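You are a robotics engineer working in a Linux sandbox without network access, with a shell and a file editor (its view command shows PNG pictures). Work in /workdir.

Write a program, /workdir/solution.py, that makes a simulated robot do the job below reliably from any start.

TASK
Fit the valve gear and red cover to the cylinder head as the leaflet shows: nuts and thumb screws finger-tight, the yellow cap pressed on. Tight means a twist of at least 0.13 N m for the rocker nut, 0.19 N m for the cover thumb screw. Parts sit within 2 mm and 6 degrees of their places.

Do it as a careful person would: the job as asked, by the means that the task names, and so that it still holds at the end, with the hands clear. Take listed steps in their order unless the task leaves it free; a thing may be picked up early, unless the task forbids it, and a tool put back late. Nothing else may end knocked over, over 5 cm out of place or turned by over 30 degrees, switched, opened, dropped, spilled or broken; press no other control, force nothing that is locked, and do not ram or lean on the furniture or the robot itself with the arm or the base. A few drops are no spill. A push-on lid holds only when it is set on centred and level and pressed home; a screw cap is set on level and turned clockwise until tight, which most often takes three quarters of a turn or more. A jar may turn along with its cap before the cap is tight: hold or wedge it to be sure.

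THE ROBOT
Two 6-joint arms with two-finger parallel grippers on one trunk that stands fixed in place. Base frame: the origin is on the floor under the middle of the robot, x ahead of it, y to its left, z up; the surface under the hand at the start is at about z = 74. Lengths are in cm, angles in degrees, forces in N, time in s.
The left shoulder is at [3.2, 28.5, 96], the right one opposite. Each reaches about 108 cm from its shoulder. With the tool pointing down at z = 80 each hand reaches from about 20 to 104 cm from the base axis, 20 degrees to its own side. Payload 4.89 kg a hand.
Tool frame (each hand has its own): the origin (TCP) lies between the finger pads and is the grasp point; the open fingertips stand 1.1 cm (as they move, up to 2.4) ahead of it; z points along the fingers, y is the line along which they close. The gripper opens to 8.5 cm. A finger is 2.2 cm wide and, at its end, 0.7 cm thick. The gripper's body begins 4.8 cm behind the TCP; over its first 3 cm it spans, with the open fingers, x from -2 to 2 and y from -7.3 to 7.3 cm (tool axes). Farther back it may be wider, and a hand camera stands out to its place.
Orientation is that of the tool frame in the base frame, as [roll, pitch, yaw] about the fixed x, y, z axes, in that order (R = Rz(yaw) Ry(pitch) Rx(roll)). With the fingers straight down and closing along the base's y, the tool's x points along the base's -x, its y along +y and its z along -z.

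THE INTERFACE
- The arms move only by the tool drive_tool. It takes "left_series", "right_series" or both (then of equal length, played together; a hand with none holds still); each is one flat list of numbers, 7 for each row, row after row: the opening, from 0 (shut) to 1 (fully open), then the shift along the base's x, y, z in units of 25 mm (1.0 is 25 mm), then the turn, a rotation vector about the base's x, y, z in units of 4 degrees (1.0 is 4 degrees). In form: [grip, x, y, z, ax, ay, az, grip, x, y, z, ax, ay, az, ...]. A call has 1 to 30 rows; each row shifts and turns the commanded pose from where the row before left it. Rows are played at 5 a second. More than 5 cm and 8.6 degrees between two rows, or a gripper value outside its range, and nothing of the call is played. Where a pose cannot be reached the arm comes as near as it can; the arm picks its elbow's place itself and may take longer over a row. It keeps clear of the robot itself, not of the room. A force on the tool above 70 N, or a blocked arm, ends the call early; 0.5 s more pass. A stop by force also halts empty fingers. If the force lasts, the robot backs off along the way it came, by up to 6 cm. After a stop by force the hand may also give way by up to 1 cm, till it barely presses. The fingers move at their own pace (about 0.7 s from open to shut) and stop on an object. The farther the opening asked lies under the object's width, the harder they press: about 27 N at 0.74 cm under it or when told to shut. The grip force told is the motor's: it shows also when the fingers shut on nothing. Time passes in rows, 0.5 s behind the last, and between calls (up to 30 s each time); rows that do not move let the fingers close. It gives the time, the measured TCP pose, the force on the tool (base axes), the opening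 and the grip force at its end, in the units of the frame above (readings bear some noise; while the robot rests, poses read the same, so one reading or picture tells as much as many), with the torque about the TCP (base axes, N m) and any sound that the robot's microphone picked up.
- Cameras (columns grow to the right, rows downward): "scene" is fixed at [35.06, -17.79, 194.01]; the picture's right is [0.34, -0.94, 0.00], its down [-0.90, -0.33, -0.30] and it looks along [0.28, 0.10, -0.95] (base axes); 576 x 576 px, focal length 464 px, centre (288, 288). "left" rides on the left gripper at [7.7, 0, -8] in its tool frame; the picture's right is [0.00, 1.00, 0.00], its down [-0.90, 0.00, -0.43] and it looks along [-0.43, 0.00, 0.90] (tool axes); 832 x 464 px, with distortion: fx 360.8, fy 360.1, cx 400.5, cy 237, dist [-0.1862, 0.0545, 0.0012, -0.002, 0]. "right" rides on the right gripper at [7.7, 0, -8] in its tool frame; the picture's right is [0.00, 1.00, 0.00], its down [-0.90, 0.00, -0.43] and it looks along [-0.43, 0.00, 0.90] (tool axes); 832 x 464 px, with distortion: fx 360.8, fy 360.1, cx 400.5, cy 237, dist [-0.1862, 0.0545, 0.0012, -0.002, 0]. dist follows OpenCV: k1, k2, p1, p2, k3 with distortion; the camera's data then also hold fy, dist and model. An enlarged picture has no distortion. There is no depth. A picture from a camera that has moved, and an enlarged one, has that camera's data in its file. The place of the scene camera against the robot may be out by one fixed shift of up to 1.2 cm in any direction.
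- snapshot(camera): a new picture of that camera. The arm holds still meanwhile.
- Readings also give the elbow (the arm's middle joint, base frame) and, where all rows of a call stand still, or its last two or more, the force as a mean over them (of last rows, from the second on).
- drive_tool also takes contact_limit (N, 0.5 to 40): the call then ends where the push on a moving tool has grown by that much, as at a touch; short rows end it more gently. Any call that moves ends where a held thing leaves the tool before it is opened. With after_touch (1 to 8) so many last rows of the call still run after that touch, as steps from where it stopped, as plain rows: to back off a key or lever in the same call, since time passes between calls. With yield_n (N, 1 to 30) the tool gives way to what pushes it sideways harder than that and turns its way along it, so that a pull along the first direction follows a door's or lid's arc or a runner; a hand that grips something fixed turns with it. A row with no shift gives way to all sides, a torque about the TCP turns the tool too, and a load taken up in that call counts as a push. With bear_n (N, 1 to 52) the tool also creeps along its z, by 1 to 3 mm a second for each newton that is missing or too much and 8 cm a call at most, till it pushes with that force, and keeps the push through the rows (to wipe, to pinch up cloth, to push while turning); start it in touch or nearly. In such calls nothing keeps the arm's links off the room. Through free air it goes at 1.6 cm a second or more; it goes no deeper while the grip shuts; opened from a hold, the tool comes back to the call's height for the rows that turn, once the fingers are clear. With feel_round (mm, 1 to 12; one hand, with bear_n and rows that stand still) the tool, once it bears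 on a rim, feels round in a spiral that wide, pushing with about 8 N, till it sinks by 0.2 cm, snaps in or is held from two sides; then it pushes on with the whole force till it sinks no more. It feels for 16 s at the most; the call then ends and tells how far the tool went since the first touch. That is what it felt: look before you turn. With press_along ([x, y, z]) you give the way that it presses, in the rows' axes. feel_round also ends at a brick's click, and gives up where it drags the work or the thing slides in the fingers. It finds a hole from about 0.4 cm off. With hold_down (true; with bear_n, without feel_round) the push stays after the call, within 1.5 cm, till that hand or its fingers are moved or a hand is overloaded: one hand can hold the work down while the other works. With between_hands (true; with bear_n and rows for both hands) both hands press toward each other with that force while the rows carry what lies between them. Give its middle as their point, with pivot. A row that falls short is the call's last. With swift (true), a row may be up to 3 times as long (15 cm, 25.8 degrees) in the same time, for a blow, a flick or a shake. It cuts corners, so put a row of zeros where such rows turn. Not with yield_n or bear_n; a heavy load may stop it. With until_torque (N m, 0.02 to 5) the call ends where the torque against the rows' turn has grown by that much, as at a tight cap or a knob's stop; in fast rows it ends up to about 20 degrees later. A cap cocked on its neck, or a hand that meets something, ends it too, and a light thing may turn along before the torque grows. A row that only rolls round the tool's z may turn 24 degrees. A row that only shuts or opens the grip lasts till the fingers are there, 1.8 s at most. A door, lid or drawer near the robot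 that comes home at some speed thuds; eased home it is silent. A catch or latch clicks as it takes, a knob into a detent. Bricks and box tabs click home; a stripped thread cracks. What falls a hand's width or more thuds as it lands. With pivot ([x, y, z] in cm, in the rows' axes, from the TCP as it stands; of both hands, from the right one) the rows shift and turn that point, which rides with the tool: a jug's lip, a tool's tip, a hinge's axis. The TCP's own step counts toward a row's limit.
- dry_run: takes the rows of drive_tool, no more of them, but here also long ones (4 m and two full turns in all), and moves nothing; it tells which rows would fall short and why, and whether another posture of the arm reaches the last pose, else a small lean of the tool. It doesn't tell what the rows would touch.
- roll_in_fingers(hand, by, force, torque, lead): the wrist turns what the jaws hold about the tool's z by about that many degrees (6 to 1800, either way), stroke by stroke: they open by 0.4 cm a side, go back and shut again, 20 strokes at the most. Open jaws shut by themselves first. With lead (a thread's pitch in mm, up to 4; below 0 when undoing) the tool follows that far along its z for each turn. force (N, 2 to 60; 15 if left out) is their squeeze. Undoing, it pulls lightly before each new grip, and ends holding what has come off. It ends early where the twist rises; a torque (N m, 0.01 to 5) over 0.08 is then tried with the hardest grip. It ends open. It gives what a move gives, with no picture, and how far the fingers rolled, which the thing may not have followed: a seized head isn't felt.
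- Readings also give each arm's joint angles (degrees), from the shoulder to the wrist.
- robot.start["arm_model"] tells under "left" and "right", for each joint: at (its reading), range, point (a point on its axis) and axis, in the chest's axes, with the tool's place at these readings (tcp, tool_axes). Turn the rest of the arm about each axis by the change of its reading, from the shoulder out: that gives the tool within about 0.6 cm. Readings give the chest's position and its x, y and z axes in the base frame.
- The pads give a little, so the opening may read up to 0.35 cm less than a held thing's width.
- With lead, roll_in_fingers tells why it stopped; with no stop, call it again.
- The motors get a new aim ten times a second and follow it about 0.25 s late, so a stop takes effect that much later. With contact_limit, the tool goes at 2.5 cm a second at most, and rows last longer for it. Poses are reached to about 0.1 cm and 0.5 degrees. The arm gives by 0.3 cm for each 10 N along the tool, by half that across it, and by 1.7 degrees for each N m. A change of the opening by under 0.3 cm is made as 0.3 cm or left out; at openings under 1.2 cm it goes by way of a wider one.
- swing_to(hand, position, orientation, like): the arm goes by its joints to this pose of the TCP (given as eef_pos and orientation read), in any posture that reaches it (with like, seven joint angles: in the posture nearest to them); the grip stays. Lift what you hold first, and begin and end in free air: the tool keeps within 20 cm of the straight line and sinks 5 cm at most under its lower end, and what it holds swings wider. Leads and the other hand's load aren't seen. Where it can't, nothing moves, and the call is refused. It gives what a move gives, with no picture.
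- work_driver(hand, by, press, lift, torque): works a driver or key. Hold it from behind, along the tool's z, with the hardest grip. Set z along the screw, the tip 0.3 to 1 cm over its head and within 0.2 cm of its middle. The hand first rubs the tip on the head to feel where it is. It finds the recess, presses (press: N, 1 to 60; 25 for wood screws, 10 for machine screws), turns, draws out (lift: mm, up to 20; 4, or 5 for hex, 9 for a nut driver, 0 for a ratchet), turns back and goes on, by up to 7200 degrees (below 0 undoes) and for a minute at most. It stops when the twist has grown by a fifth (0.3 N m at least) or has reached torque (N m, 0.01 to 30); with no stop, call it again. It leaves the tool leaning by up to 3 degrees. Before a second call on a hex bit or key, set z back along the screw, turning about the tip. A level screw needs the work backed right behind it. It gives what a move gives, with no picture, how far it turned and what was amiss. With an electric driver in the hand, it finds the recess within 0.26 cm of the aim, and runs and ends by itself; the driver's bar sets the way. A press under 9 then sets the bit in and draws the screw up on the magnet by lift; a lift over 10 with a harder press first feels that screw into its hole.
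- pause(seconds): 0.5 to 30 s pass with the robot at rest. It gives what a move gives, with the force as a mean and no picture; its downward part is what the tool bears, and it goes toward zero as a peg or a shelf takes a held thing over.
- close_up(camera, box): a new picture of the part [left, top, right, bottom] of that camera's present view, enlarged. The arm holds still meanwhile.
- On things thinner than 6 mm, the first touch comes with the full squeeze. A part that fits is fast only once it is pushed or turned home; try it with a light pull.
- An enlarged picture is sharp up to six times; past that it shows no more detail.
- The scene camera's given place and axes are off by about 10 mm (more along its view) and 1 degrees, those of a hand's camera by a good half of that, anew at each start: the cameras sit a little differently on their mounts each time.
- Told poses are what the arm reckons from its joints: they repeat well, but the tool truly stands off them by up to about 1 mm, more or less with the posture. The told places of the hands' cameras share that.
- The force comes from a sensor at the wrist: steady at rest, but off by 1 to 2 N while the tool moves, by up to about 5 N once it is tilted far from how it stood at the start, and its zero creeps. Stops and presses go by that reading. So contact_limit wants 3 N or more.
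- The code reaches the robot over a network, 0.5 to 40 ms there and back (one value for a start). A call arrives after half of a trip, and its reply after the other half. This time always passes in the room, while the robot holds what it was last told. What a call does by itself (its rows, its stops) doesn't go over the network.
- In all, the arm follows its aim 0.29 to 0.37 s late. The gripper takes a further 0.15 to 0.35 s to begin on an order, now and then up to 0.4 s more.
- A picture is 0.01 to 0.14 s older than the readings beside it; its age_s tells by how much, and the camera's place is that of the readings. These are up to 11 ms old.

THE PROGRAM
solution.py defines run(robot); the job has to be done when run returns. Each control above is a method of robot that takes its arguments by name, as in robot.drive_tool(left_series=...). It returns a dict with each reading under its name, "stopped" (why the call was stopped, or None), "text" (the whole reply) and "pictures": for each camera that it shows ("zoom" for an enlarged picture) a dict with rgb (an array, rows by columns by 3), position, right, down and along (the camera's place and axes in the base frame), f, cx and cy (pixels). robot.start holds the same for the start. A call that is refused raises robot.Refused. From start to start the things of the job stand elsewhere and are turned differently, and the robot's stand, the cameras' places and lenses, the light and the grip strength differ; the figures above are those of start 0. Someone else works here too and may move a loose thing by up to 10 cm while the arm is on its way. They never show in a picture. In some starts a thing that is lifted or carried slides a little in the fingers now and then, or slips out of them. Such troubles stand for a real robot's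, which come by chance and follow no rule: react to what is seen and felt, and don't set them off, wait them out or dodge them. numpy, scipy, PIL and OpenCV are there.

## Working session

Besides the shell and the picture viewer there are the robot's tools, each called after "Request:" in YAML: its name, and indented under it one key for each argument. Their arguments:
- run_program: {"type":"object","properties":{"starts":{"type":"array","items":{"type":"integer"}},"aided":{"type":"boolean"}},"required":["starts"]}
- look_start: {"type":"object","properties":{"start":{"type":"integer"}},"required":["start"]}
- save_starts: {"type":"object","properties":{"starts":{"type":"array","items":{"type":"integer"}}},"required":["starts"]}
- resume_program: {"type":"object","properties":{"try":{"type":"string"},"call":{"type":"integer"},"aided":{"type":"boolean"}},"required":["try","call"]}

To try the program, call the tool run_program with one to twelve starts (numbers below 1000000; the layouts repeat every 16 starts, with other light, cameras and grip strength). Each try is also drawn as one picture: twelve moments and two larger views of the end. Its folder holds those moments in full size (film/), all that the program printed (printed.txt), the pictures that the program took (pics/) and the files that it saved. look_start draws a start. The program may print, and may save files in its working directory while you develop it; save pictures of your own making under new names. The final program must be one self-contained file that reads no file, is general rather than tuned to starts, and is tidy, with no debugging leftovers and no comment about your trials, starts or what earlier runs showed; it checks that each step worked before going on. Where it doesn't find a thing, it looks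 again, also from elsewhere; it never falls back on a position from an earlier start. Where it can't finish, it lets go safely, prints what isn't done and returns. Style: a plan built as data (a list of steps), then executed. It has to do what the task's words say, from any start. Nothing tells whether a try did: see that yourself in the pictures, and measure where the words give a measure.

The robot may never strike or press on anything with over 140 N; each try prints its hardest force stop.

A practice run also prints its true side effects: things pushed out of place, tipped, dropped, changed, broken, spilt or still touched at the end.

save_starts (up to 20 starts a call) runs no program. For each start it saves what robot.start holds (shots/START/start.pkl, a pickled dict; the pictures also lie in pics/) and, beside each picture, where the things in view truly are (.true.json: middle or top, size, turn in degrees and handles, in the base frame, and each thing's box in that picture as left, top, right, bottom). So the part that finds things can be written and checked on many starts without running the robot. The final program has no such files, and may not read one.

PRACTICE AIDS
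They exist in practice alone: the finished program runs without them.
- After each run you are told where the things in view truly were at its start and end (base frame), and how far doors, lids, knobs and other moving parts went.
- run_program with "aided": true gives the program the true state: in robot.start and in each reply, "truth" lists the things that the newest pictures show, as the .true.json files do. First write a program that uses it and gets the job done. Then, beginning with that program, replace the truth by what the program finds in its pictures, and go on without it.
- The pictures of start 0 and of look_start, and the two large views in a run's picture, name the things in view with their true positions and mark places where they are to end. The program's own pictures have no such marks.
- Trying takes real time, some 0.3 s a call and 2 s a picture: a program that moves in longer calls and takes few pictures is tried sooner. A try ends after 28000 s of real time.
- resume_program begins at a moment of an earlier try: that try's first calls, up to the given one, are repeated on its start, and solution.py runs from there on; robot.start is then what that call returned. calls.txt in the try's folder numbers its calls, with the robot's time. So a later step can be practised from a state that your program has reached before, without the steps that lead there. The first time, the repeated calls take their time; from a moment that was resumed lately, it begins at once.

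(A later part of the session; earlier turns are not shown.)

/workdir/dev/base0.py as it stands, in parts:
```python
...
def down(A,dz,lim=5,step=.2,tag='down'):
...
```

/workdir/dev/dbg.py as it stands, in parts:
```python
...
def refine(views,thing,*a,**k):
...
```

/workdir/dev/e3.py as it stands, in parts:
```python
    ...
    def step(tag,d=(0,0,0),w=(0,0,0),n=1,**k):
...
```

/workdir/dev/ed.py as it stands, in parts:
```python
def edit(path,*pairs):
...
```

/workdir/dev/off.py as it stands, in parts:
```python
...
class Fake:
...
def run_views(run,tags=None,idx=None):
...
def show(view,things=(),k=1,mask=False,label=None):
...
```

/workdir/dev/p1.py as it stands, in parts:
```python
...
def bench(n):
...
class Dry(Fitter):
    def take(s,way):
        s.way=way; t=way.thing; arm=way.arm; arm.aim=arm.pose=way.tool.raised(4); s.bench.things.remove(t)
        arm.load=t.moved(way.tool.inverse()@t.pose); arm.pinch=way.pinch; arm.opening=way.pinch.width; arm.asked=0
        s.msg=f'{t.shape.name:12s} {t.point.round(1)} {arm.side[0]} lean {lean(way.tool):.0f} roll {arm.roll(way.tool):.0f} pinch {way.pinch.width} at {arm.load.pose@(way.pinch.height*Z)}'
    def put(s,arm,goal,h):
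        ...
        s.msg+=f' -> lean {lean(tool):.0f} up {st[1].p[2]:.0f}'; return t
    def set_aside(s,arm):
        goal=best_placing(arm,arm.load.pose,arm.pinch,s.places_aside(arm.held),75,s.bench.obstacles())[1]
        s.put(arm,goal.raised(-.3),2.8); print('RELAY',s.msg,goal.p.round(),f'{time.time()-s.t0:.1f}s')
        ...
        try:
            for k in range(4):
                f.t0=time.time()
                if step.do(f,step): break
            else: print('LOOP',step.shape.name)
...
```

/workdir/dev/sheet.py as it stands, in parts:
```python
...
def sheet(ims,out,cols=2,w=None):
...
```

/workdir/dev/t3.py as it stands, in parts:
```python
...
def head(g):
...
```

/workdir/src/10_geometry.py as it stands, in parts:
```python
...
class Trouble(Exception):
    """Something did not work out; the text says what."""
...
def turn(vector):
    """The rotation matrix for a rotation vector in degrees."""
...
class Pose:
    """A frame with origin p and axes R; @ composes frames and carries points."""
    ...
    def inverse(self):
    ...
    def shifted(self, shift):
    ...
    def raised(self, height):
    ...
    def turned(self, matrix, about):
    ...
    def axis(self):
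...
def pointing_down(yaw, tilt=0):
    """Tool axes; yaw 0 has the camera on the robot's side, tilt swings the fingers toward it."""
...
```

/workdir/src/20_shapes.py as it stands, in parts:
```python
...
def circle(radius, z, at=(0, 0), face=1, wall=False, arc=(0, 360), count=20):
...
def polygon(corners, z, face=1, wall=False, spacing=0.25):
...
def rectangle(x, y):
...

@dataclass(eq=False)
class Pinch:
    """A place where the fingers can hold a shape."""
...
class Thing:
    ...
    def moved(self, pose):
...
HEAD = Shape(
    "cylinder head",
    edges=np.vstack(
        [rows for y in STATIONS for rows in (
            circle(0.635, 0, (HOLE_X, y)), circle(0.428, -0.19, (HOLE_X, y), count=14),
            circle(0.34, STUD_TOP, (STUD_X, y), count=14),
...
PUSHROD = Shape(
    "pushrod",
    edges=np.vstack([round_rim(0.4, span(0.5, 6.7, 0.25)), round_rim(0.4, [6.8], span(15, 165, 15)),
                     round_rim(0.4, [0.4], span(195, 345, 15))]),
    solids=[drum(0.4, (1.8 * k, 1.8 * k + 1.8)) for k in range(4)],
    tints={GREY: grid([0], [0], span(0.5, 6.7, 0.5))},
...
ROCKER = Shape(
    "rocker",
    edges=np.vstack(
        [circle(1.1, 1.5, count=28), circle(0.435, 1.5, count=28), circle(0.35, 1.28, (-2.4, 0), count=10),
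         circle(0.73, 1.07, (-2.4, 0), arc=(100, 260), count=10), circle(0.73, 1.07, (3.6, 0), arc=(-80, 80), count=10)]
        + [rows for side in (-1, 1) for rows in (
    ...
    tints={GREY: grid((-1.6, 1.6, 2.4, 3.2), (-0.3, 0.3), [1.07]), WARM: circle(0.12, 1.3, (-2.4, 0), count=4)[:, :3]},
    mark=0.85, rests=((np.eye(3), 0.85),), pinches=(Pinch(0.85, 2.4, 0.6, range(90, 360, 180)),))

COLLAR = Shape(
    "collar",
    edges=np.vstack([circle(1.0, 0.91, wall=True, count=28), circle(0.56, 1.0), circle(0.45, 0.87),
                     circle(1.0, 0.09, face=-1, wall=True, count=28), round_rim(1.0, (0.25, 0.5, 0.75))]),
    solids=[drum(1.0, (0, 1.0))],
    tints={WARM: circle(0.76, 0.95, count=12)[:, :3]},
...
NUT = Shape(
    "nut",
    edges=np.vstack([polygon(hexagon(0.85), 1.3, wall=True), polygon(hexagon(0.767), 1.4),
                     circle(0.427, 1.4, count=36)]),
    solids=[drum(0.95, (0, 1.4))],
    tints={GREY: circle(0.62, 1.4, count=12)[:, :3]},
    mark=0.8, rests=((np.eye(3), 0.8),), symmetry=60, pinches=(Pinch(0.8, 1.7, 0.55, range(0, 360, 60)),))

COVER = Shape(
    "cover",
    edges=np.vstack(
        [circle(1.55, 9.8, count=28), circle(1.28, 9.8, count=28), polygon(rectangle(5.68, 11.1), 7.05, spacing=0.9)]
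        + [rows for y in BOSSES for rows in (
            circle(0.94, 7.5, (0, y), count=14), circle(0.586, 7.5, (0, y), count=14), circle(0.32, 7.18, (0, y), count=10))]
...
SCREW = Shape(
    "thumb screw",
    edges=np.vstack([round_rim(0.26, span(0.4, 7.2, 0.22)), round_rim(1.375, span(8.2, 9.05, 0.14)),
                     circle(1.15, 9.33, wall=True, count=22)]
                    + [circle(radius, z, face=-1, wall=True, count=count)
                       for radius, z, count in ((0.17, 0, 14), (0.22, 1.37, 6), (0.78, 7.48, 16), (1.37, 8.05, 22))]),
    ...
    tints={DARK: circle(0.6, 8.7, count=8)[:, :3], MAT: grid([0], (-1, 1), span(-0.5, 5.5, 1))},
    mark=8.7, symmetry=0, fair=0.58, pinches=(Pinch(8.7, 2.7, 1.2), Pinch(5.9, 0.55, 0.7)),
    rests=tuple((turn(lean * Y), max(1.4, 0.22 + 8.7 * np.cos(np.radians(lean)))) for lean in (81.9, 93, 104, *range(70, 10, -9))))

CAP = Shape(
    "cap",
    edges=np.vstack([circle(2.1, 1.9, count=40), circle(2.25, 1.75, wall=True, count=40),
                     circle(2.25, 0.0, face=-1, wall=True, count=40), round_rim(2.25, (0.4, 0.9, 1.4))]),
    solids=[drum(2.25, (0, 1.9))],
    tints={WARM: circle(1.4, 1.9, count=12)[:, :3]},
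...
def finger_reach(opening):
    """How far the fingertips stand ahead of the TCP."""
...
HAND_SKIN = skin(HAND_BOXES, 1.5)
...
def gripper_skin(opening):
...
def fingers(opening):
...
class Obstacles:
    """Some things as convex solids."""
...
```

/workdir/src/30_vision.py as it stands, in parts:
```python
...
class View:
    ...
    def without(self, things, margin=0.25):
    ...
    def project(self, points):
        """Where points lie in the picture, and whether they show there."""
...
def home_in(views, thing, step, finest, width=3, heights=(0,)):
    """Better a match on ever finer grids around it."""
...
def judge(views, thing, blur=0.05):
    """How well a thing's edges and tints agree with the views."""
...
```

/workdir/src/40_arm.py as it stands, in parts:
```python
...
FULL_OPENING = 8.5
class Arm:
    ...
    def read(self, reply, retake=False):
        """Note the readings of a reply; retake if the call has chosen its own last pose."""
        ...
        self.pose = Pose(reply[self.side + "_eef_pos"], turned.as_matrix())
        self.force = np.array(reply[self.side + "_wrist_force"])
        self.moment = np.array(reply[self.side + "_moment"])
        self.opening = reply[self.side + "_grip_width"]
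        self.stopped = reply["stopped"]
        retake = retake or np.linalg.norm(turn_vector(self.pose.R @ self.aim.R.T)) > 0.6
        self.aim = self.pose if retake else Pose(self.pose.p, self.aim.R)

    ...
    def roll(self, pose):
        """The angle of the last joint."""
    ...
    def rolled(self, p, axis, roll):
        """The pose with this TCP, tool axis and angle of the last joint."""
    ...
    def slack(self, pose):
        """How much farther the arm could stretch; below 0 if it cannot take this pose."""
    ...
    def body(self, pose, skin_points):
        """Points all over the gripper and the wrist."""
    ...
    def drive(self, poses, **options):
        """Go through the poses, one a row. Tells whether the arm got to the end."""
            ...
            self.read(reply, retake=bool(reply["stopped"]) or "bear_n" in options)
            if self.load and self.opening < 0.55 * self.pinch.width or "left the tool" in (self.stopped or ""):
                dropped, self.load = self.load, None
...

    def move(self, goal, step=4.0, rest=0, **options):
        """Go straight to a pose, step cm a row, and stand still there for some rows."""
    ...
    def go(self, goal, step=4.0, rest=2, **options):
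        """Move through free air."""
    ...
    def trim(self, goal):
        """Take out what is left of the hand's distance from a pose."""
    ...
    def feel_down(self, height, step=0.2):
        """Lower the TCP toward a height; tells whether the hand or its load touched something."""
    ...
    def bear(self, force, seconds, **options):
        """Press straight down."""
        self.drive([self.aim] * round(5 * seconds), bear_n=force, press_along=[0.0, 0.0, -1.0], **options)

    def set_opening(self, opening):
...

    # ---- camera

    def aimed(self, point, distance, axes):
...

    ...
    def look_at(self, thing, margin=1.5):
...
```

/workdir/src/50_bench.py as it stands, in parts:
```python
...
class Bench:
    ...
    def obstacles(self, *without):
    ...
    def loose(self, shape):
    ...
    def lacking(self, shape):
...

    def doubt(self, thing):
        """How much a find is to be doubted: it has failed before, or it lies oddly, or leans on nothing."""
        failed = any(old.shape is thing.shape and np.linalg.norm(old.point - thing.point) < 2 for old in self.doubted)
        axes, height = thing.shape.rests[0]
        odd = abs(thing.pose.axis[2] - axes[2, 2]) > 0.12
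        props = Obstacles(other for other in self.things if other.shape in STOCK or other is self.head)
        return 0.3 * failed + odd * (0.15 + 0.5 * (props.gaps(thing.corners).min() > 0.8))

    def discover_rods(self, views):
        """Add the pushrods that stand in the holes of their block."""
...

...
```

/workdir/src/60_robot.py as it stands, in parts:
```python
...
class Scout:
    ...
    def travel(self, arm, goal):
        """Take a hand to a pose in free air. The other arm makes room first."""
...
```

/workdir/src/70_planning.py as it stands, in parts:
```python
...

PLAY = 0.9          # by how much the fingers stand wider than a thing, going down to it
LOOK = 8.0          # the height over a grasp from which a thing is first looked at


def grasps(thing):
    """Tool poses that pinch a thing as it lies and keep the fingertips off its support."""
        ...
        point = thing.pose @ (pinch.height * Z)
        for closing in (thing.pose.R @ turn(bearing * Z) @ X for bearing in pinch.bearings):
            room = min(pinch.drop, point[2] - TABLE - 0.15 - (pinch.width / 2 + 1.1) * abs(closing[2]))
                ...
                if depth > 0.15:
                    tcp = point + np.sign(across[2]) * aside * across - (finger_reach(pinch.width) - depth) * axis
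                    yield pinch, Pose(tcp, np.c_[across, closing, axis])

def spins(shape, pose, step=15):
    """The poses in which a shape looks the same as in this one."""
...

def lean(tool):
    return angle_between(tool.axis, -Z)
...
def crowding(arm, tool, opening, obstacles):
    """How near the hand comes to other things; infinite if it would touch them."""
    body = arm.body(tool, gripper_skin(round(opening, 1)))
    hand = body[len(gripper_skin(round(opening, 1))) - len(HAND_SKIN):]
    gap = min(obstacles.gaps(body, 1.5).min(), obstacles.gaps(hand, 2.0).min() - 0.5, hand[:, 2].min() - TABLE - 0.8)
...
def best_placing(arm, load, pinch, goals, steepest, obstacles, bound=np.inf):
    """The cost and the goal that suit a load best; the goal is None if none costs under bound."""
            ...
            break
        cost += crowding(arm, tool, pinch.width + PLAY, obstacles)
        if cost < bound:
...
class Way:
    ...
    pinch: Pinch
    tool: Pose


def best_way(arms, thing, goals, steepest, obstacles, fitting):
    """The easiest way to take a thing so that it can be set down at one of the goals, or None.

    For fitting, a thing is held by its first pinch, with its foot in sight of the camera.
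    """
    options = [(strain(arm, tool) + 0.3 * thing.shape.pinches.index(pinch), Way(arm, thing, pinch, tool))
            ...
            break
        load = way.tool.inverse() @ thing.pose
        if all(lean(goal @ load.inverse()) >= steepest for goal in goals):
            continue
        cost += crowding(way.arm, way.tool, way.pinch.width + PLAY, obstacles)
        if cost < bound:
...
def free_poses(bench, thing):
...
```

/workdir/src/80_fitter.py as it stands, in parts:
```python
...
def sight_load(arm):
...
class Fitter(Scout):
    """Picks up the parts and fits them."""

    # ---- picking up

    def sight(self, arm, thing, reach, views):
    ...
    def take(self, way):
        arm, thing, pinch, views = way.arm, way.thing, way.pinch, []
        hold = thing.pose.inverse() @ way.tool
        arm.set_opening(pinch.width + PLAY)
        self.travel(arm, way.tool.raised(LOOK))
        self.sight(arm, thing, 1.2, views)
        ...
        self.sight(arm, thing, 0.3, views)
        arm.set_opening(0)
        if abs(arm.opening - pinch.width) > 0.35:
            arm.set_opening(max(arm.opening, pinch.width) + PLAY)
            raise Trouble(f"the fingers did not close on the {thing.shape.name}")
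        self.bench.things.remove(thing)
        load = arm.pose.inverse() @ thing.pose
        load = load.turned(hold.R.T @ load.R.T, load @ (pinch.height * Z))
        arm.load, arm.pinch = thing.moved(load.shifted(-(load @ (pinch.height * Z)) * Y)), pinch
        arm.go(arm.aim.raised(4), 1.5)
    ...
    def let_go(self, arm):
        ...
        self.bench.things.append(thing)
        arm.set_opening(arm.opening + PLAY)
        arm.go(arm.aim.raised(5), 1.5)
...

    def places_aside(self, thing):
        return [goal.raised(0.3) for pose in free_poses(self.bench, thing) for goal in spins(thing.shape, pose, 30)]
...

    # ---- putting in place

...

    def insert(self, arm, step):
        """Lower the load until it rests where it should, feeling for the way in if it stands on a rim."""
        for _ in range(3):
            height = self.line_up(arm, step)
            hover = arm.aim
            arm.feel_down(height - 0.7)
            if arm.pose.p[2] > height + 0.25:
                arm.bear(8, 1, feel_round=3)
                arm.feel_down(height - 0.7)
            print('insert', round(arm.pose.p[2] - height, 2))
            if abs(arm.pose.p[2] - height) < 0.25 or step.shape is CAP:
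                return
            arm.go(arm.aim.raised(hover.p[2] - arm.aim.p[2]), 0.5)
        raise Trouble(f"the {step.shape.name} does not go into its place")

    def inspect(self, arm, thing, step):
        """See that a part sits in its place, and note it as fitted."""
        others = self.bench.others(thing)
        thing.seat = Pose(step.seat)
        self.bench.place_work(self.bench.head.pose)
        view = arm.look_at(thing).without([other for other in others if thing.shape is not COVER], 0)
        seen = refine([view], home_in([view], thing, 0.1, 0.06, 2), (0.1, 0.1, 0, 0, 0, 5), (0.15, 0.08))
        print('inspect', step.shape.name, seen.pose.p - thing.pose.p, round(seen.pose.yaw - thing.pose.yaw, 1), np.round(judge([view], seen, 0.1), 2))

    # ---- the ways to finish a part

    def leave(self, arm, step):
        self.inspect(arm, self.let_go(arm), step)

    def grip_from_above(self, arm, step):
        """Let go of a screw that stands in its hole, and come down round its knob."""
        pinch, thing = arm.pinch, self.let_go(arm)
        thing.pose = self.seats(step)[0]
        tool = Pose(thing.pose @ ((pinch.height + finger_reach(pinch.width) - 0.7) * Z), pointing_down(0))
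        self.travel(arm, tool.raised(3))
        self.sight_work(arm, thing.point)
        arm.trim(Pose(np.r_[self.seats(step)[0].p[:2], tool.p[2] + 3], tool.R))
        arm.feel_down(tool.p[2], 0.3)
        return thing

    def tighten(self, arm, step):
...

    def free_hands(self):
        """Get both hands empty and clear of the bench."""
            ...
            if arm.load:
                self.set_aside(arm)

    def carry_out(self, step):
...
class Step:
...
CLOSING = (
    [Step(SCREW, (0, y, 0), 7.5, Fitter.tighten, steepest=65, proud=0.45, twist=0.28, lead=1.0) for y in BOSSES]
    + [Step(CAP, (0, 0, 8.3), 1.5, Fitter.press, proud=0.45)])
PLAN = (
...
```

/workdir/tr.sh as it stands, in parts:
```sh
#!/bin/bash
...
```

```bash
cd /workdir && cat > /tmp/e.py <<'E'
import sys; sys.path.insert(0,'dev')
from ed import edit
edit('src/20_shapes.py',
(('@dataclass(eq=False)\nclass Pinch:','@dataclass(eq=False)\nclass Shape:'),'''def around(first, step):
    """Level directions at even steps."""
    return tuple(turn(bearing * Z) @ X for bearing in range(first, first + 360, step))


@dataclass(eq=False)
class Pinch:
    """A place where the fingers can hold a shape."""
    height: float                       # on the shape's z axis
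    width: float
    drop: float                         # how far the fingertips may reach below it
    closings: tuple = around(0, 15)     # the lines along which they may close
    past: float = np.inf                # how far they may reach past it
    skew: float = 0.0                   # by how much they turn the shape as they close

    @property
    def opening(self):
        """How wide the fingers stand on their way to it."""
        return round(self.width + 0.9 + 0.045 * abs(self.skew), 1)


'''),
("pinches=(Pinch(0.85, 2.4, 0.6, range(90, 360, 180)),))","\n    pinches=tuple(Pinch(0.85, 2.4, 0.6, around(90 + skew, 180), skew=skew) for skew in (0, 25, -25, 45, -45)))"),
("rests=((np.eye(3), 0.85),), \n","rests=((np.eye(3), 0.85),),\n"),
("range(0, 360, 60))","around(0, 60))"),
("fair=0.58, pinches=(Pinch(8.7, 2.7, 1.2), Pinch(5.9, 0.55, 0.7)),","fair=0.58,\n    pinches=(Pinch(8.7, 2.7, 1.2), Pinch(5.9, 0.55, 0.7), Pinch(8.42, 1.85, 1.2, (Z, -Z), past=-0.4)),"))
edit('src/70_planning.py',
("PLAY = 0.9          # by how much the fingers stand wider than a thing, going down to it\n",""),
("(thing.pose.R @ turn(bearing * Z) @ X for bearing in pinch.bearings)","pinch.closings @ thing.pose.R.T"),
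("""                    tcp = point + np.sign(across[2]) * aside * across - (finger_reach(pinch.width) - depth) * axis
                    yield pinch, Pose(tcp, np.c_[across, closing, axis])""","""                    back = finger_reach(pinch.width) - min(depth, pinch.past)
                    yield pinch, Pose(point + np.sign(across[2]) * aside * across - back * axis, np.c_[across, closing, axis])"""),
("""    body = arm.body(tool, gripper_skin(round(opening, 1)))
    hand = body[len(gripper_skin(round(opening, 1))) - len(HAND_SKIN):]""","""    body = arm.body(tool, gripper_skin(opening))
    hand = body[len(gripper_skin(opening)) - len(HAND_SKIN):]"""),
("crowding(arm, tool, pinch.width + PLAY, obstacles)","crowding(arm, tool, pinch.opening, obstacles)"),
("way.pinch.width + PLAY","way.pinch.opening"),
("""    tool: Pose

""","""    tool: Pose

    @property
    def load(self):
        \"\"\"How the thing will sit in the closed fingers.\"\"\"
        return self.tool.inverse() @ self.thing.pose @ Pose(R=turn(self.pinch.skew * Z))

"""),
("        load = way.tool.inverse() @ thing.pose\n","        load = way.load\n"))
edit('src/40_arm.py',
("""        self.stopped = reply["stopped"]
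""","""        self.stopped = reply["stopped"] or ""
        self.heard = reply["text"].partition("heard:")[2].partition("\\n")[0]
"""),
("""in (self.stopped or ""):""","in self.stopped:"),
("""        self.force = np.array(reply[self.side + "_wrist_force"])
        self.moment = np.array(reply[self.side + "_moment"])
""",""),
("""        \"\"\"Press straight down.\"\"\"
        self.drive([self.aim] * round(5 * seconds), bear_n=force, press_along=[0.0, 0.0, -1.0], **options)
""","""        \"\"\"Press straight down, and ease off again. Gives what was heard.\"\"\"
        self.drive([self.aim] * round(5 * seconds), bear_n=force, press_along=[0.0, 0.0, -1.0], **options)
        heard = self.heard
        self.move(self.aim.raised(0.6 + 0.04 * force), 0.4, rest=3)
        return heard
"""))
edit('src/50_bench.py',
(('    def doubt(self, thing):','    def discover_rods'),'''    def doubt(self, thing):
        """How much to doubt a find: it has failed before, lies in another part, lies oddly, leans on nothing."""
        failed = any(old.shape is thing.shape and np.linalg.norm(old.point - thing.point) < 2 for old in self.doubted)
        gap = Obstacles(other for other in self.things if other.shape.pinches).gaps(thing.corners).min()
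        odd = abs(thing.pose.axis[2] - thing.shape.rests[0][0][2, 2]) > 0.12
        propped = Obstacles(other for other in self.things if other.shape.tints).gaps(thing.corners).min() < 0.8
        return 0.3 * failed + (gap < -0.35) + odd * (0.15 if propped else 0.65)

'''))
edit('src/80_fitter.py',
("        arm.set_opening(pinch.width + PLAY)\n        self.travel(arm, way.tool.raised(LOOK))","        arm.set_opening(pinch.opening)\n        self.travel(arm, way.tool.raised(LOOK))"),
("        hold = thing.pose.inverse() @ way.tool\n","        hold, squared = thing.pose.inverse() @ way.tool, way.load.R\n"),
("""        arm.set_opening(0)
        if abs(arm.opening - pinch.width) > 0.35:
            arm.set_opening(max(arm.opening, pinch.width) + PLAY)
            raise Trouble(f"the fingers did not close on the {thing.shape.name}")
""","""        if not arm.close_on(pinch):
            raise Trouble(f"the fingers did not close on the {thing.shape.name}")
"""),
("load.turned(hold.R.T @ load.R.T,","load.turned(squared @ load.R.T,"),
("arm.load, arm.pinch = thing.moved(load.shifted(-(load @ (pinch.height * Z)) * Y)), pinch","arm.load = thing.moved(load.shifted(-(load @ (pinch.height * Z)) * Y))"),
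("arm.set_opening(arm.opening + PLAY)","arm.set_opening(arm.opening + 0.9)"),
(('    def places_aside(self, thing):','    # ---- putting in place'),'''    def set_aside(self, arm, poses):
        """Put the load down on the mat, in one of these poses."""
        goals = hovering(arm.load.shape, poses)
        goal = best_placing(arm, arm.load.pose, arm.pinch, goals, 75, self.bench.obstacles())[1]
        if not goal:
            raise Trouble(f"there is no room to put the {arm.load.shape.name} down")
        self.travel(arm, (goal @ arm.load.pose.inverse()).raised(2.5))
        sight_load(arm)
        arm.feel_down(arm.pose.p[2] - 4)
        thing = self.let_go(arm)
        thing.pose = goal.raised(-HOVER).shifted((thing.point - thing.moved(goal).point) * (1, 1, 0))

    def way_to_fit(self, step, thing, pose):
        """How a thing that lay in this pose could be taken when its step comes, or None."""
        others = self.bench.others(thing)
        if step.shape in (SCREW, CAP):
            others = [other.moved(self.bench.head.pose) if other.shape is COVER else other for other in others]
        return best_way(self.arms, thing.moved(pose), self.seats(step), step.steepest, Obstacles(others), fitting=True)

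    def make_way(self, step, things):
        """Move one of the things to where it can be taken for the step, or else a part that lies beside them."""
        gaps = {other: Obstacles(things).gaps(other.skin, 8).min() for other in self.bench.others(*things)
                if other.shape in (SCREW, ROCKER, COLLAR, NUT, CAP) and not other.seat}
        for thing in things + sorted((other for other in gaps if gaps[other] < 6), key=gaps.get):
            poses = [pose for pose in free_poses(self.bench, thing) if thing in gaps or self.way_to_fit(step, thing, pose)]
            if way := best_way(self.arms, thing, hovering(thing.shape, poses), 70, self.bench.obstacles(thing), fitting=False):
                self.take(way)
                self.set_aside(way.arm, poses)
                return True
        return False

'''),
(('    def insert(self, arm, step):','    def free_hands(self):'),'''    def insert(self, arm, step):
        """Lower the load until it rests where it should, feeling for the way in if it stands on a rim."""
        for _ in range(3):
            height = self.line_up(arm, step)
            hover = arm.aim
            arm.feel_down(height - 0.7)
            if arm.pose.p[2] > height + 0.3:
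                arm.bear(8, 1, feel_round=3)
                arm.feel_down(height - 0.7)
            if abs(arm.pose.p[2] - height) < 0.3:
                return
            arm.go(arm.aim.raised(hover.p[2] - arm.aim.p[2]), 0.5)
        raise Trouble(f"the {step.shape.name} does not go into its place")

    def grip_in_place(self, step, thing):
        """Come straight down round a part that rests on its seat. Gives the arm, if it has got hold of it."""
        pinch, seats = step.shape.pinches[0], self.seats(step)
        hold = Pose((pinch.height + finger_reach(pinch.width) - min(pinch.drop, 0.7)) * Z, pointing_down(0))
        options = [(*best_placing(arm, hold.inverse(), pinch, seats, 2, self.bench.obstacles(thing)), arm) for arm in self.arms]
        _, seat, arm = min(options, key=lambda option: option[0])
        if not seat:
            raise Trouble(f"the seat of the {step.shape.name} cannot be reached")
        arm.set_opening(pinch.opening)
        self.travel(arm, (seat @ hold).raised(4))
        self.sight_work(arm, seat.p + step.entry * Z)
        tool = Pose(self.seats(step)[0].p, seat.R) @ hold
        arm.trim(tool.raised(4))
        if arm.feel_down(tool.p[2], 0.3) and arm.pose.p[2] > tool.p[2] + 0.25 or not arm.close_on(pinch):
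            arm.go(arm.aim.raised(5), 1.5)
            return None
        self.bench.things = self.bench.others(thing)
        arm.load = Thing(step.shape, hold.inverse())
        return arm

    def inspect(self, arm, thing, step):
        """See that a part sits in its place, and note it as fitted."""
        thing.pose = self.bench.head.pose @ Pose(step.seat)
        view = arm.look_at(thing).without(self.bench.others(thing, self.bench.work) if thing.shape is not COVER else [], 0)
        seen = refine([view], home_in([view], thing, 0.1, 0.06, 2), (0.1, 0.1, 0, 0, 0, 5), (0.15, 0.08))
        print('inspect', step.shape.name[-6:], (seen.pose.p - thing.pose.p)[:2], round(seen.pose.yaw - thing.pose.yaw, 1), np.round(judge([view], seen, 0.1), 2))
        thing.seat = Pose(step.seat)

    # ---- the ways to finish a part that the hand holds on its seat

    def leave(self, arm, step):
        self.inspect(arm, self.let_go(arm), step)

    def tighten(self, arm, step):
        """Roll the part between the fingers until it is tight."""
        if lean(arm.pose) > 3 and not (arm := self.grip_in_place(step, self.let_go(arm))):
            raise Trouble(f"the {step.shape.name} does not stand in its hole")
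        thing, arm.load, rolled, start = arm.held, None, 0, arm.pose.p[2]
        self.bench.things.append(thing)
        while rolled < 5000 and "twist" not in arm.stopped:
            rolled += arm.roll_by(1800, torque=step.twist, lead=step.lead)
        print('rolled', rolled, round(arm.pose.p[2] - start, 2), arm.stopped[:12], arm.heard)
        tight = "twist" in arm.stopped
        arm.go(arm.aim.raised(5), 1.5)
        if not tight:
            raise Trouble(f"the {step.shape.name} does not get tight")
        self.inspect(arm, thing, step)

    def press(self, arm, step):
        """Push the cap with the shut fingertips until it snaps home."""
        thing = self.let_go(arm)
        arm.set_opening(0)
        arm.feel_down(arm.pose.p[2] - 5)
        before = arm.pose.p[2]
        snapped = any("snap" in arm.bear(force, 3) for force in (32, 48))
        arm.feel_down(arm.pose.p[2] - 3)
        print('cap', snapped, round(before - self.bench.head.pose.p[2], 2), round(arm.pose.p[2] - before, 2))
        arm.go(arm.aim.raised(4), 1.5)
        arm.set_opening(FULL_OPENING)
        if not snapped:
            raise Trouble("the cap did not snap home")
        self.inspect(arm, thing, step)

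    # ---- what a step of the plan does; each tells whether the step is done

    def fit(self, step):
        """Take one of the loose parts and fit it, or bring one to where it can be taken."""
        seat = self.seats(step)[0]
        if self.begun is step and self.bench.lacking(step.shape) and (arm := self.grip_in_place(step, None)):
            step.finish(self, arm, step)
            return True
        self.begun = None
        things = sorted(self.bench.loose(step.shape), key=lambda thing: np.linalg.norm(thing.point - seat.p))
        if not things:
            raise Trouble(f"no {step.shape.name} is in sight")
        for thing in things:
            if way := self.way_to_fit(step, thing, thing.pose):
                self.take(replace(way, thing=thing))
                self.begun = step
                self.insert(way.arm, step)
                step.finish(self, way.arm, step)
                return True
        if not self.make_way(step, things):
            self.bench.doubted += things
            raise Trouble(f"there is no way to take a {step.shape.name}")
        return False

    def lay_ready(self, step):
        """Move those parts that the fitted cover would be in the way of."""
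        return not any(self.make_way(step, [thing]) for thing in self.bench.loose(step.shape)
                       if not self.way_to_fit(step, thing, thing.pose))

'''),
("                self.set_aside(arm)\n","                self.set_aside(arm, free_poses(self.bench, arm.held))\n"),
('''    """Picks up the parts and fits them."""
''','''    """Picks up the parts and fits them."""

    begun = None        # the step whose part was last carried toward its seat
'''),
("proud=0.45, twist=0.28","proud=0.65, twist=0.28"),
("Step(CAP, (0, 0, 8.3), 1.5, Fitter.press, proud=0.45)","Step(CAP, (0, 0, 8.55), 1.25, Fitter.press, proud=0.2)"))
edit('src/40_arm.py',
("    # ---- camera\n",'''    def close_on(self, pinch):
        """Shut the fingers, and open them again if they have not met something of the right width."""
        self.pinch = pinch
        self.set_opening(0)
        found = abs(self.opening - pinch.width) < 0.35
        if not found:
            self.set_opening(max(self.opening + 0.9, pinch.opening))
        return found

    def roll_by(self, angle, **options):
        """Turn what is between the fingers, stroke by stroke. Gives how far they rolled."""
        reply = self.robot.roll_in_fingers(hand=self.side, by=angle, **options)
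        self.read(reply, retake=True)
        self.asked = self.opening
        return reply["fingers rolled"]

    # ---- camera
'''))
edit('src/70_planning.py',
("LOOK = 8.0          # the height over a grasp from which a thing is first looked at\n","LOOK = 8.0          # the height over a grasp from which a thing is first looked at\nHOVER = 0.3         # allows for the fingers' sweep as they open over the mat\n"),
("def lean(tool):",'''def hovering(shape, poses):
    return [goal.raised(HOVER) for pose in poses for goal in spins(shape, pose, 30)]


def lean(tool):'''))
edit('dev/p1.py',("def set_aside(s,arm):","def set_aside(s,arm,poses):"),("s.places_aside(arm.held)","hovering(arm.load.shape,poses)"),("arm.load=t.moved(way.tool.inverse()@t.pose)","arm.load=t.moved(way.load)"),("pinch {way.pinch.width}","pinch {way.pinch.width} {way.pinch.skew}"),
("            for k in range(4):\n","            for k in range(4):\n                f.begun=None\n"))
E
python /tmp/e.py && ./mk.sh && export OMP_NUM_THREADS=1 OPENBLAS_NUM_THREADS=1 && cd dev && (python o7.py 8 & python o7.py 9; wait) && (python p1.py 0 8 3 > /tmp/a.txt 2>&1 & python p1.py 9 10 > /tmp/b.txt 2>&1; wait; cat /tmp/a.txt /tmp/b.txt | grep -v "^   .*pushrod" | cut -c1-200)
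```

```text
ok
9 
   flet:111 over:113 lock:104 hrod:44,38,36,35 cap:109 cker:100,97,93,91 crew:90,99 llar:108,100,98,97 nut:100,94,93,83 45s err 0.11
8 
   flet:117 over:108 lock:105 hrod:37,33,30,29 cap:113 cker:104,104,101,98 crew:97,64 llar:110,109,107,100 nut:107,106,97,96 66s err 0.13
== 0 [66.95 -8.02 79.81]
RELAY nut          [ 76.9 -14.4  74.8] r lean 16 roll -1 pinch 1.7 0.0 at [-0.35  0.    2.01] -> lean 16 up 85 [ 70. -32.  74.] 3.4s
RELAY thumb screw  [82.9 18.5 75.4] l lean 7 roll 12 pinch 1.85 0.0 at [-0.   -0.    2.76] -> lean 8 up 84 [60. 15. 75.] 11.7s
RELAY thumb screw  [59.1  5.2 75.4] r lean 0 roll -22 pinch 0.55 0.0 at [-0.   -0.    1.69] -> lean 1 up 91 [ 63. -34.  75.] 11.0s
      thumb screw  [ 71.9 -34.   75.4] r lean 40 roll 3 pinch 2.7 0.0 at [-0.    0.    1.69] -> lean 42 up 99 0.3s
      thumb screw  [60.  23.9 75.4] l lean 40 roll 73 pinch 2.7 0.0 at [-0.    0.    1.69] -> lean 42 up 99 0.4s
== 8 [66.98 -2.99 79.82]
      thumb screw  [56.4 35.4 75.5] l lean 40 roll -29 pinch 2.7 0.0 at [0.   0.   1.69] -> lean 42 up 103 1.6s
FAIL there is no way to take a thumb screw [array([61.3, -2.5, 81.4])] 20.3s
== 3 [56.98 -3.02 79.8 ]
RELAY rocker       [40.2 17.1 74.8] l lean 0 roll -14 pinch 2.4 -45 at [0.   0.   1.75] -> lean 0 up 83 [41.  8. 74.] 2.0s
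      thumb screw  [37.2 21.  75.4] r lean 40 roll 60 pinch 2.7 0.0 at [0.   0.   1.69] -> lean 53 up 99 0.3s
      thumb screw  [45.  30.3 75.4] l lean 40 roll -17 pinch 2.7 0.0 at [-0.   -0.    1.69] -> lean 41 up 99 0.5s
== 9 [67.06  1.96 79.82]
RELAY rocker       [55.8 -4.6 74.8] r lean 8 roll -15 pinch 2.4 -45 at [-0.   0.   1.9] -> lean 8 up 85 [53.  0. 74.] 1.9s
FAIL there is no way to take a thumb screw [array([75.9,  1.1, 75.4]), array([75.3,  0.6, 77.2])] 27.0s
FAIL there is no way to take a thumb screw [array([75.9,  1.1, 75.4]), array([75.3,  0.6, 77.2])] 27.7s
== 10 [71.99 -8.07 79.79]
RELAY thumb screw  [92.9 25.6 75.4] l lean 8 roll -81 pinch 2.7 0.0 at [ 0.   -0.    1.27] -> lean 8 up 83 [63. 28. 75.] 2.4s
FAIL there is no way to take a rocker [array([103.4,  21. ,  74.8])] 2.0s
      thumb screw  [54.1 28.  75.4] r lean 40 roll 132 pinch 2.7 0.0 at [-0.   -0.    1.69] -> lean 42 up 101 0.5s
FAIL there is no way to take a thumb screw [array([64.6,  6.1, 75.4])] 11.9s
```

```bash
cd /workdir/dev && cat > q.py <<'E'
from p1 import *
for n,pt in ((10,(103.4,21,74.8)),(10,(64.6,6.1,75.4)),(9,(75.9,1.1,75.4)),(8,(61.3,-2.5,81.4))):
    f=Dry(Fake(n)); f.bench=b=bench(n); t=min(b.things,key=lambda t:np.linalg.norm(t.point-pt)); print(n,t.pose.p,t.pose.axis,b.head.pose.p)
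    if n==9:
        d=[u for u in b.things if u.shape is SCREW and u is not t][0]; b.things.remove(d); print('dup',Obstacles([t]).gaps(d.corners).min(),b.doubt(d),d.pose.p,d.pose.axis)
    b.things=[u for u in b.things if u.shape not in (ROCKER,NUT,COLLAR,PUSHROD) or u is t]
    rows=[]
    for pinch,tool in grasps(t):
        for arm in f.arms:
            if min(arm.slack(tool),arm.slack(tool.raised(LOOK)))<0: continue
            body=arm.body(tool,gripper_skin(pinch.opening)); k=len(gripper_skin(pinch.opening))-len(HAND_SKIN); pad=np.where(np.arange(len(body))>=k,.5,0)
            g=min((((Obstacles([o]).gaps(body)-pad).min(),o.shape.name,(Obstacles([o]).gaps(body)-pad).argmin()) for o in b.others(t)),key=lambda a:a[0])
            rows.append((min(arm.slack(tool),arm.slack(tool.raised(LOOK)),g[0]*3),arm.side,pinch.width,pinch.skew,tool.axis,round(arm.slack(tool),1),round(arm.slack(tool.raised(LOOK)),1),round(arm.roll(tool)),round(g[0],2),g[1],(tool.inverse()@body[g[2]]),crowding(arm,tool,pinch.opening,b.obstacles(t))))
    for r in sorted(rows,key=lambda r:-r[0])[:6]: print('  ',*r[1:])
E
python q.py; cd ..; grep -E "fit thumb|====" runs/020_start8/trace.txt | head -14 | cut -c1-150; ./tr.sh 020_start8 3 | grep -E "cl5" | head -3
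```

```text
10 [103.39  20.96  74.  ] [0. 0. 1.] [71.99 -8.07 79.79]
   left 2.4 -45 [ 0.64 -0.07 -0.77] 6.2 6.5 -1 -0.04 leaflet [-2.3 -7.5 -4.8] inf
   left 2.4 -45 [ 0.53 -0.05 -0.85] 4.2 4.2 -1 -0.14 leaflet [-2.3 -7.5 -4.8] inf
   left 2.4 -45 [ 0.4  -0.04 -0.91] 2.1 1.8 -1 -0.21 leaflet [-2.3 -7.5 -4.8] inf
   left 2.4 -45 [ 0.74 -0.08 -0.67] 7.5 8.2 -1 -0.34 thumb screw [ 7.44  1.8  -7.6 ] inf
   left 2.4 -25 [ 0.39  0.1  -0.91] 1.1 0.7 19 -1.17 leaflet [ 2.3 -7.5 -4.8] inf
   left 2.4 -25 [ 0.39  0.1  -0.91] 1.1 0.7 -161 -1.17 leaflet [-2.3  7.5 -4.8] inf
10 [63.26 -2.36 74.22] [0.16 0.98 0.14] [71.99 -8.07 79.79]
   left 1.85 0.0 [ 0.75 -0.02 -0.66] 24.8 23.7 7 -0.16 cylinder head [-1.1  -1.4   2.32] inf
   right 1.85 0.0 [ 0.75 -0.02 -0.66] 27.6 28.4 -41 -0.16 cylinder head [-1.1  -1.4   2.32] inf
   right 1.85 0.0 [ 0.75 -0.02 -0.66] 27.6 28.4 139 -0.16 cylinder head [1.1  1.4  2.32] inf
   left 2.7 0.0 [-0.04 -0.27 -0.96] 26.2 25.1 95 -0.26 cylinder head [ 1.1  -2.5   2.24] inf
   right 2.7 0.0 [-0.04 -0.27 -0.96] 10.7 9.6 47 -0.26 cylinder head [ 1.1  -2.5   2.24] inf
   left 2.7 0.0 [-0.04 -0.27 -0.96] 26.2 25.1 -85 -0.26 cylinder head [-1.1   2.5   2.24] inf
9 [75.85 -7.49 74.16] [0.01 0.99 0.15] [67.06  1.96 79.82]
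dup -0.07700977797291841 0.15 [76.13 -7.57 74.41] [-0.1   0.94  0.32]
   right 1.85 0.0 [-0.27  0.14 -0.95] 5.1 3.9 -16 0.71 cylinder head [ 1.1  -2.1   2.32] 0.4190337746961784
   right 1.85 0.0 [-0.27  0.14 -0.95] 5.1 3.9 164 0.71 cylinder head [-1.1   2.1   2.32] 0.4190337746961784
   left 1.85 0.0 [-0.14  0.14 -0.98] 5.5 4.2 23 0.61 cylinder head [ 1.1  -2.1   2.32] 0.5222559864832754
   right 1.85 0.0 [-0.14  0.14 -0.98] 8.7 7.5 -18 0.61 cylinder head [ 1.1  -2.1   2.32] 0.5222559864832754
   left 1.85 0.0 [-0.14  0.14 -0.98] 5.5 4.2 -157 0.61 cylinder head [-1.1   2.1   2.32] 0.5222559864832754
   right 1.85 0.0 [-0.14  0.14 -0.98] 8.7 7.5 162 0.61 cylinder head [-1.1   2.1   2.32] 0.5222559864832754
8 [59.89  2.16 74.17] [ 0.16 -0.53  0.83] [66.98 -2.99 79.82]
   left 2.7 0.0 [ 0.25 -0.18 -0.95] 28.8 27.2 -35 0.35 cylinder head [ 1.1  -1.8   2.24] 0.8780611885119021
   right 2.7 0.0 [ 0.25 -0.18 -0.95] 26.2 24.4 -92 0.35 cylinder head [ 1.1  -1.8   2.24] 0.8780611885119021
   left 2.7 0.0 [ 0.25 -0.18 -0.95] 28.8 27.2 145 0.35 cylinder head [-1.1   1.8   2.24] 0.8780611885119021
   right 2.7 0.0 [ 0.25 -0.18 -0.95] 26.2 24.4 88 0.35 cylinder head [-1.1   1.8   2.24] 0.8780611885119021
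   left 2.7 0.0 [ 0.19 -0.06 -0.98] 25.5 23.8 -33 0.34 cylinder head [ 0.37 -1.8   2.24] 0.8963599374009734
   right 2.7 0.0 [ 0.19 -0.06 -0.98] 26.9 25.0 -88 0.34 cylinder head [ 0.37 -1.8   2.24] 0.8963599374009734
==== step 0 thumb screw call 128
    fit thumb screw [59.77  2.11 74.22] yaw -73.9 axis [ 0.16 -0.54  0.83] moved [0.01 0.04 0.  ] edges 0.40
    fit thumb screw [59.79  2.12 74.22] yaw -74.2 axis [ 0.16 -0.54  0.83] moved [0.02 0.01 0.  ] edges 0.40
    fit thumb screw [59.95  2.06 74.22] yaw -75.6 axis [ 0.15 -0.54  0.83] moved [-0.08  0.    0.  ] edges 0.41
    fit thumb screw [59.98  2.06 74.21] yaw -75.9 axis [ 0.14 -0.54  0.83] moved [ 0.03 -0.   -0.01] edges 0.45
    fit thumb screw [59.88  2.02 74.21] yaw -74.9 axis [ 0.15 -0.54  0.83] moved [-0.01  0.1   0.  ] edges 0.22
    fit thumb screw [57.21 -1.13 74.3 ] yaw -18.7 axis [ 0.42 -0.14  0.9 ] moved [-0.01  0.01  0.  ] edges 0.63
    fit thumb screw [57.21 -1.13 74.3 ] yaw -18.8 axis [ 0.42 -0.14  0.9 ] moved [-0.  0.  0.] edges 0.63
    fit thumb screw [56.96 -1.05 74.3 ] yaw -18.0 axis [ 0.42 -0.13  0.9 ] moved [-0.14  0.04  0.  ] edges 0.60
    fit thumb screw [56.94 -1.01 74.32] yaw -18.7 axis [ 0.43 -0.14  0.89] moved [-0.02  0.03  0.02] edges 0.59
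    fit thumb screw [56.68 -0.95 74.32] yaw -17.7 axis [ 0.43 -0.14  0.89] moved [-0.06  0.01  0.  ] edges 0.61
    fit thumb screw [56.76 -0.94 74.28] yaw -18.6 axis [ 0.42 -0.14  0.9 ] moved [ 0.08  0.01 -0.04] edges 0.52
    fit thumb screw [56.68 -0.94 78.27] yaw -18.6 axis [ 0.43 -0.14  0.89] moved [ 0.01 -0.02 -0.04] edges 0.62
    fit thumb screw [ 49.87 -33.23  76.95] yaw -29.9 axis [ 0.86 -0.49  0.14] moved [ 0.01  0.03 -0.02] edges 0.61
248 r 9 [ 0. 0. -2.5] cl5 -> [58.41,-37.94,76.66] [179.8,-38.9,152.2] F [-2.5,2.7,0.9] w 3.63 
258 r 30 [ 0. 0. -5.88] cl5 -> [65.97,-12.86,92.89] [-179.3,42.0,-164.6] F [1.5,-0.5,-1.4] w 2.65 
259 r 18 [ 0. 0. -3.53] cl5 -> [65.92,-12.89,90.41] [-179.2,42.0,-164.5] F [1.7,-1.1,-0.1] w 2.65 TOUCH15
```

```bash
cd /workdir/dev && cat > q.py <<'E'
from o9 import *
run='020_start8'; V=run_views(run,['calibrate']); ims=[]
head=Thing(HEAD,Pose((66.98,-2.99,79.8)))
for v in [V[i] for i in (2,4,7,9,10,15)]:
    v.arm.mount=run_views(run,idx=[38 if v.arm.side==run_views(run,idx=[38])[0].arm.side else 28])[0].arm.mount
    im=show(v)
    for z in (0,-2,-4,-5.8):
        u,_=v.project(head.pose@polygon(rectangle(6.4,12),z,spacing=.5)[:,:3])
        for q in u: cv2.circle(im,(round(q.real),round(q.imag)),1,(0,255,0),-1)
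    ims.append(im)
sheet(ims,'/workdir/view/a.png',2)
E
python q.py
```

```text
(no output)
```

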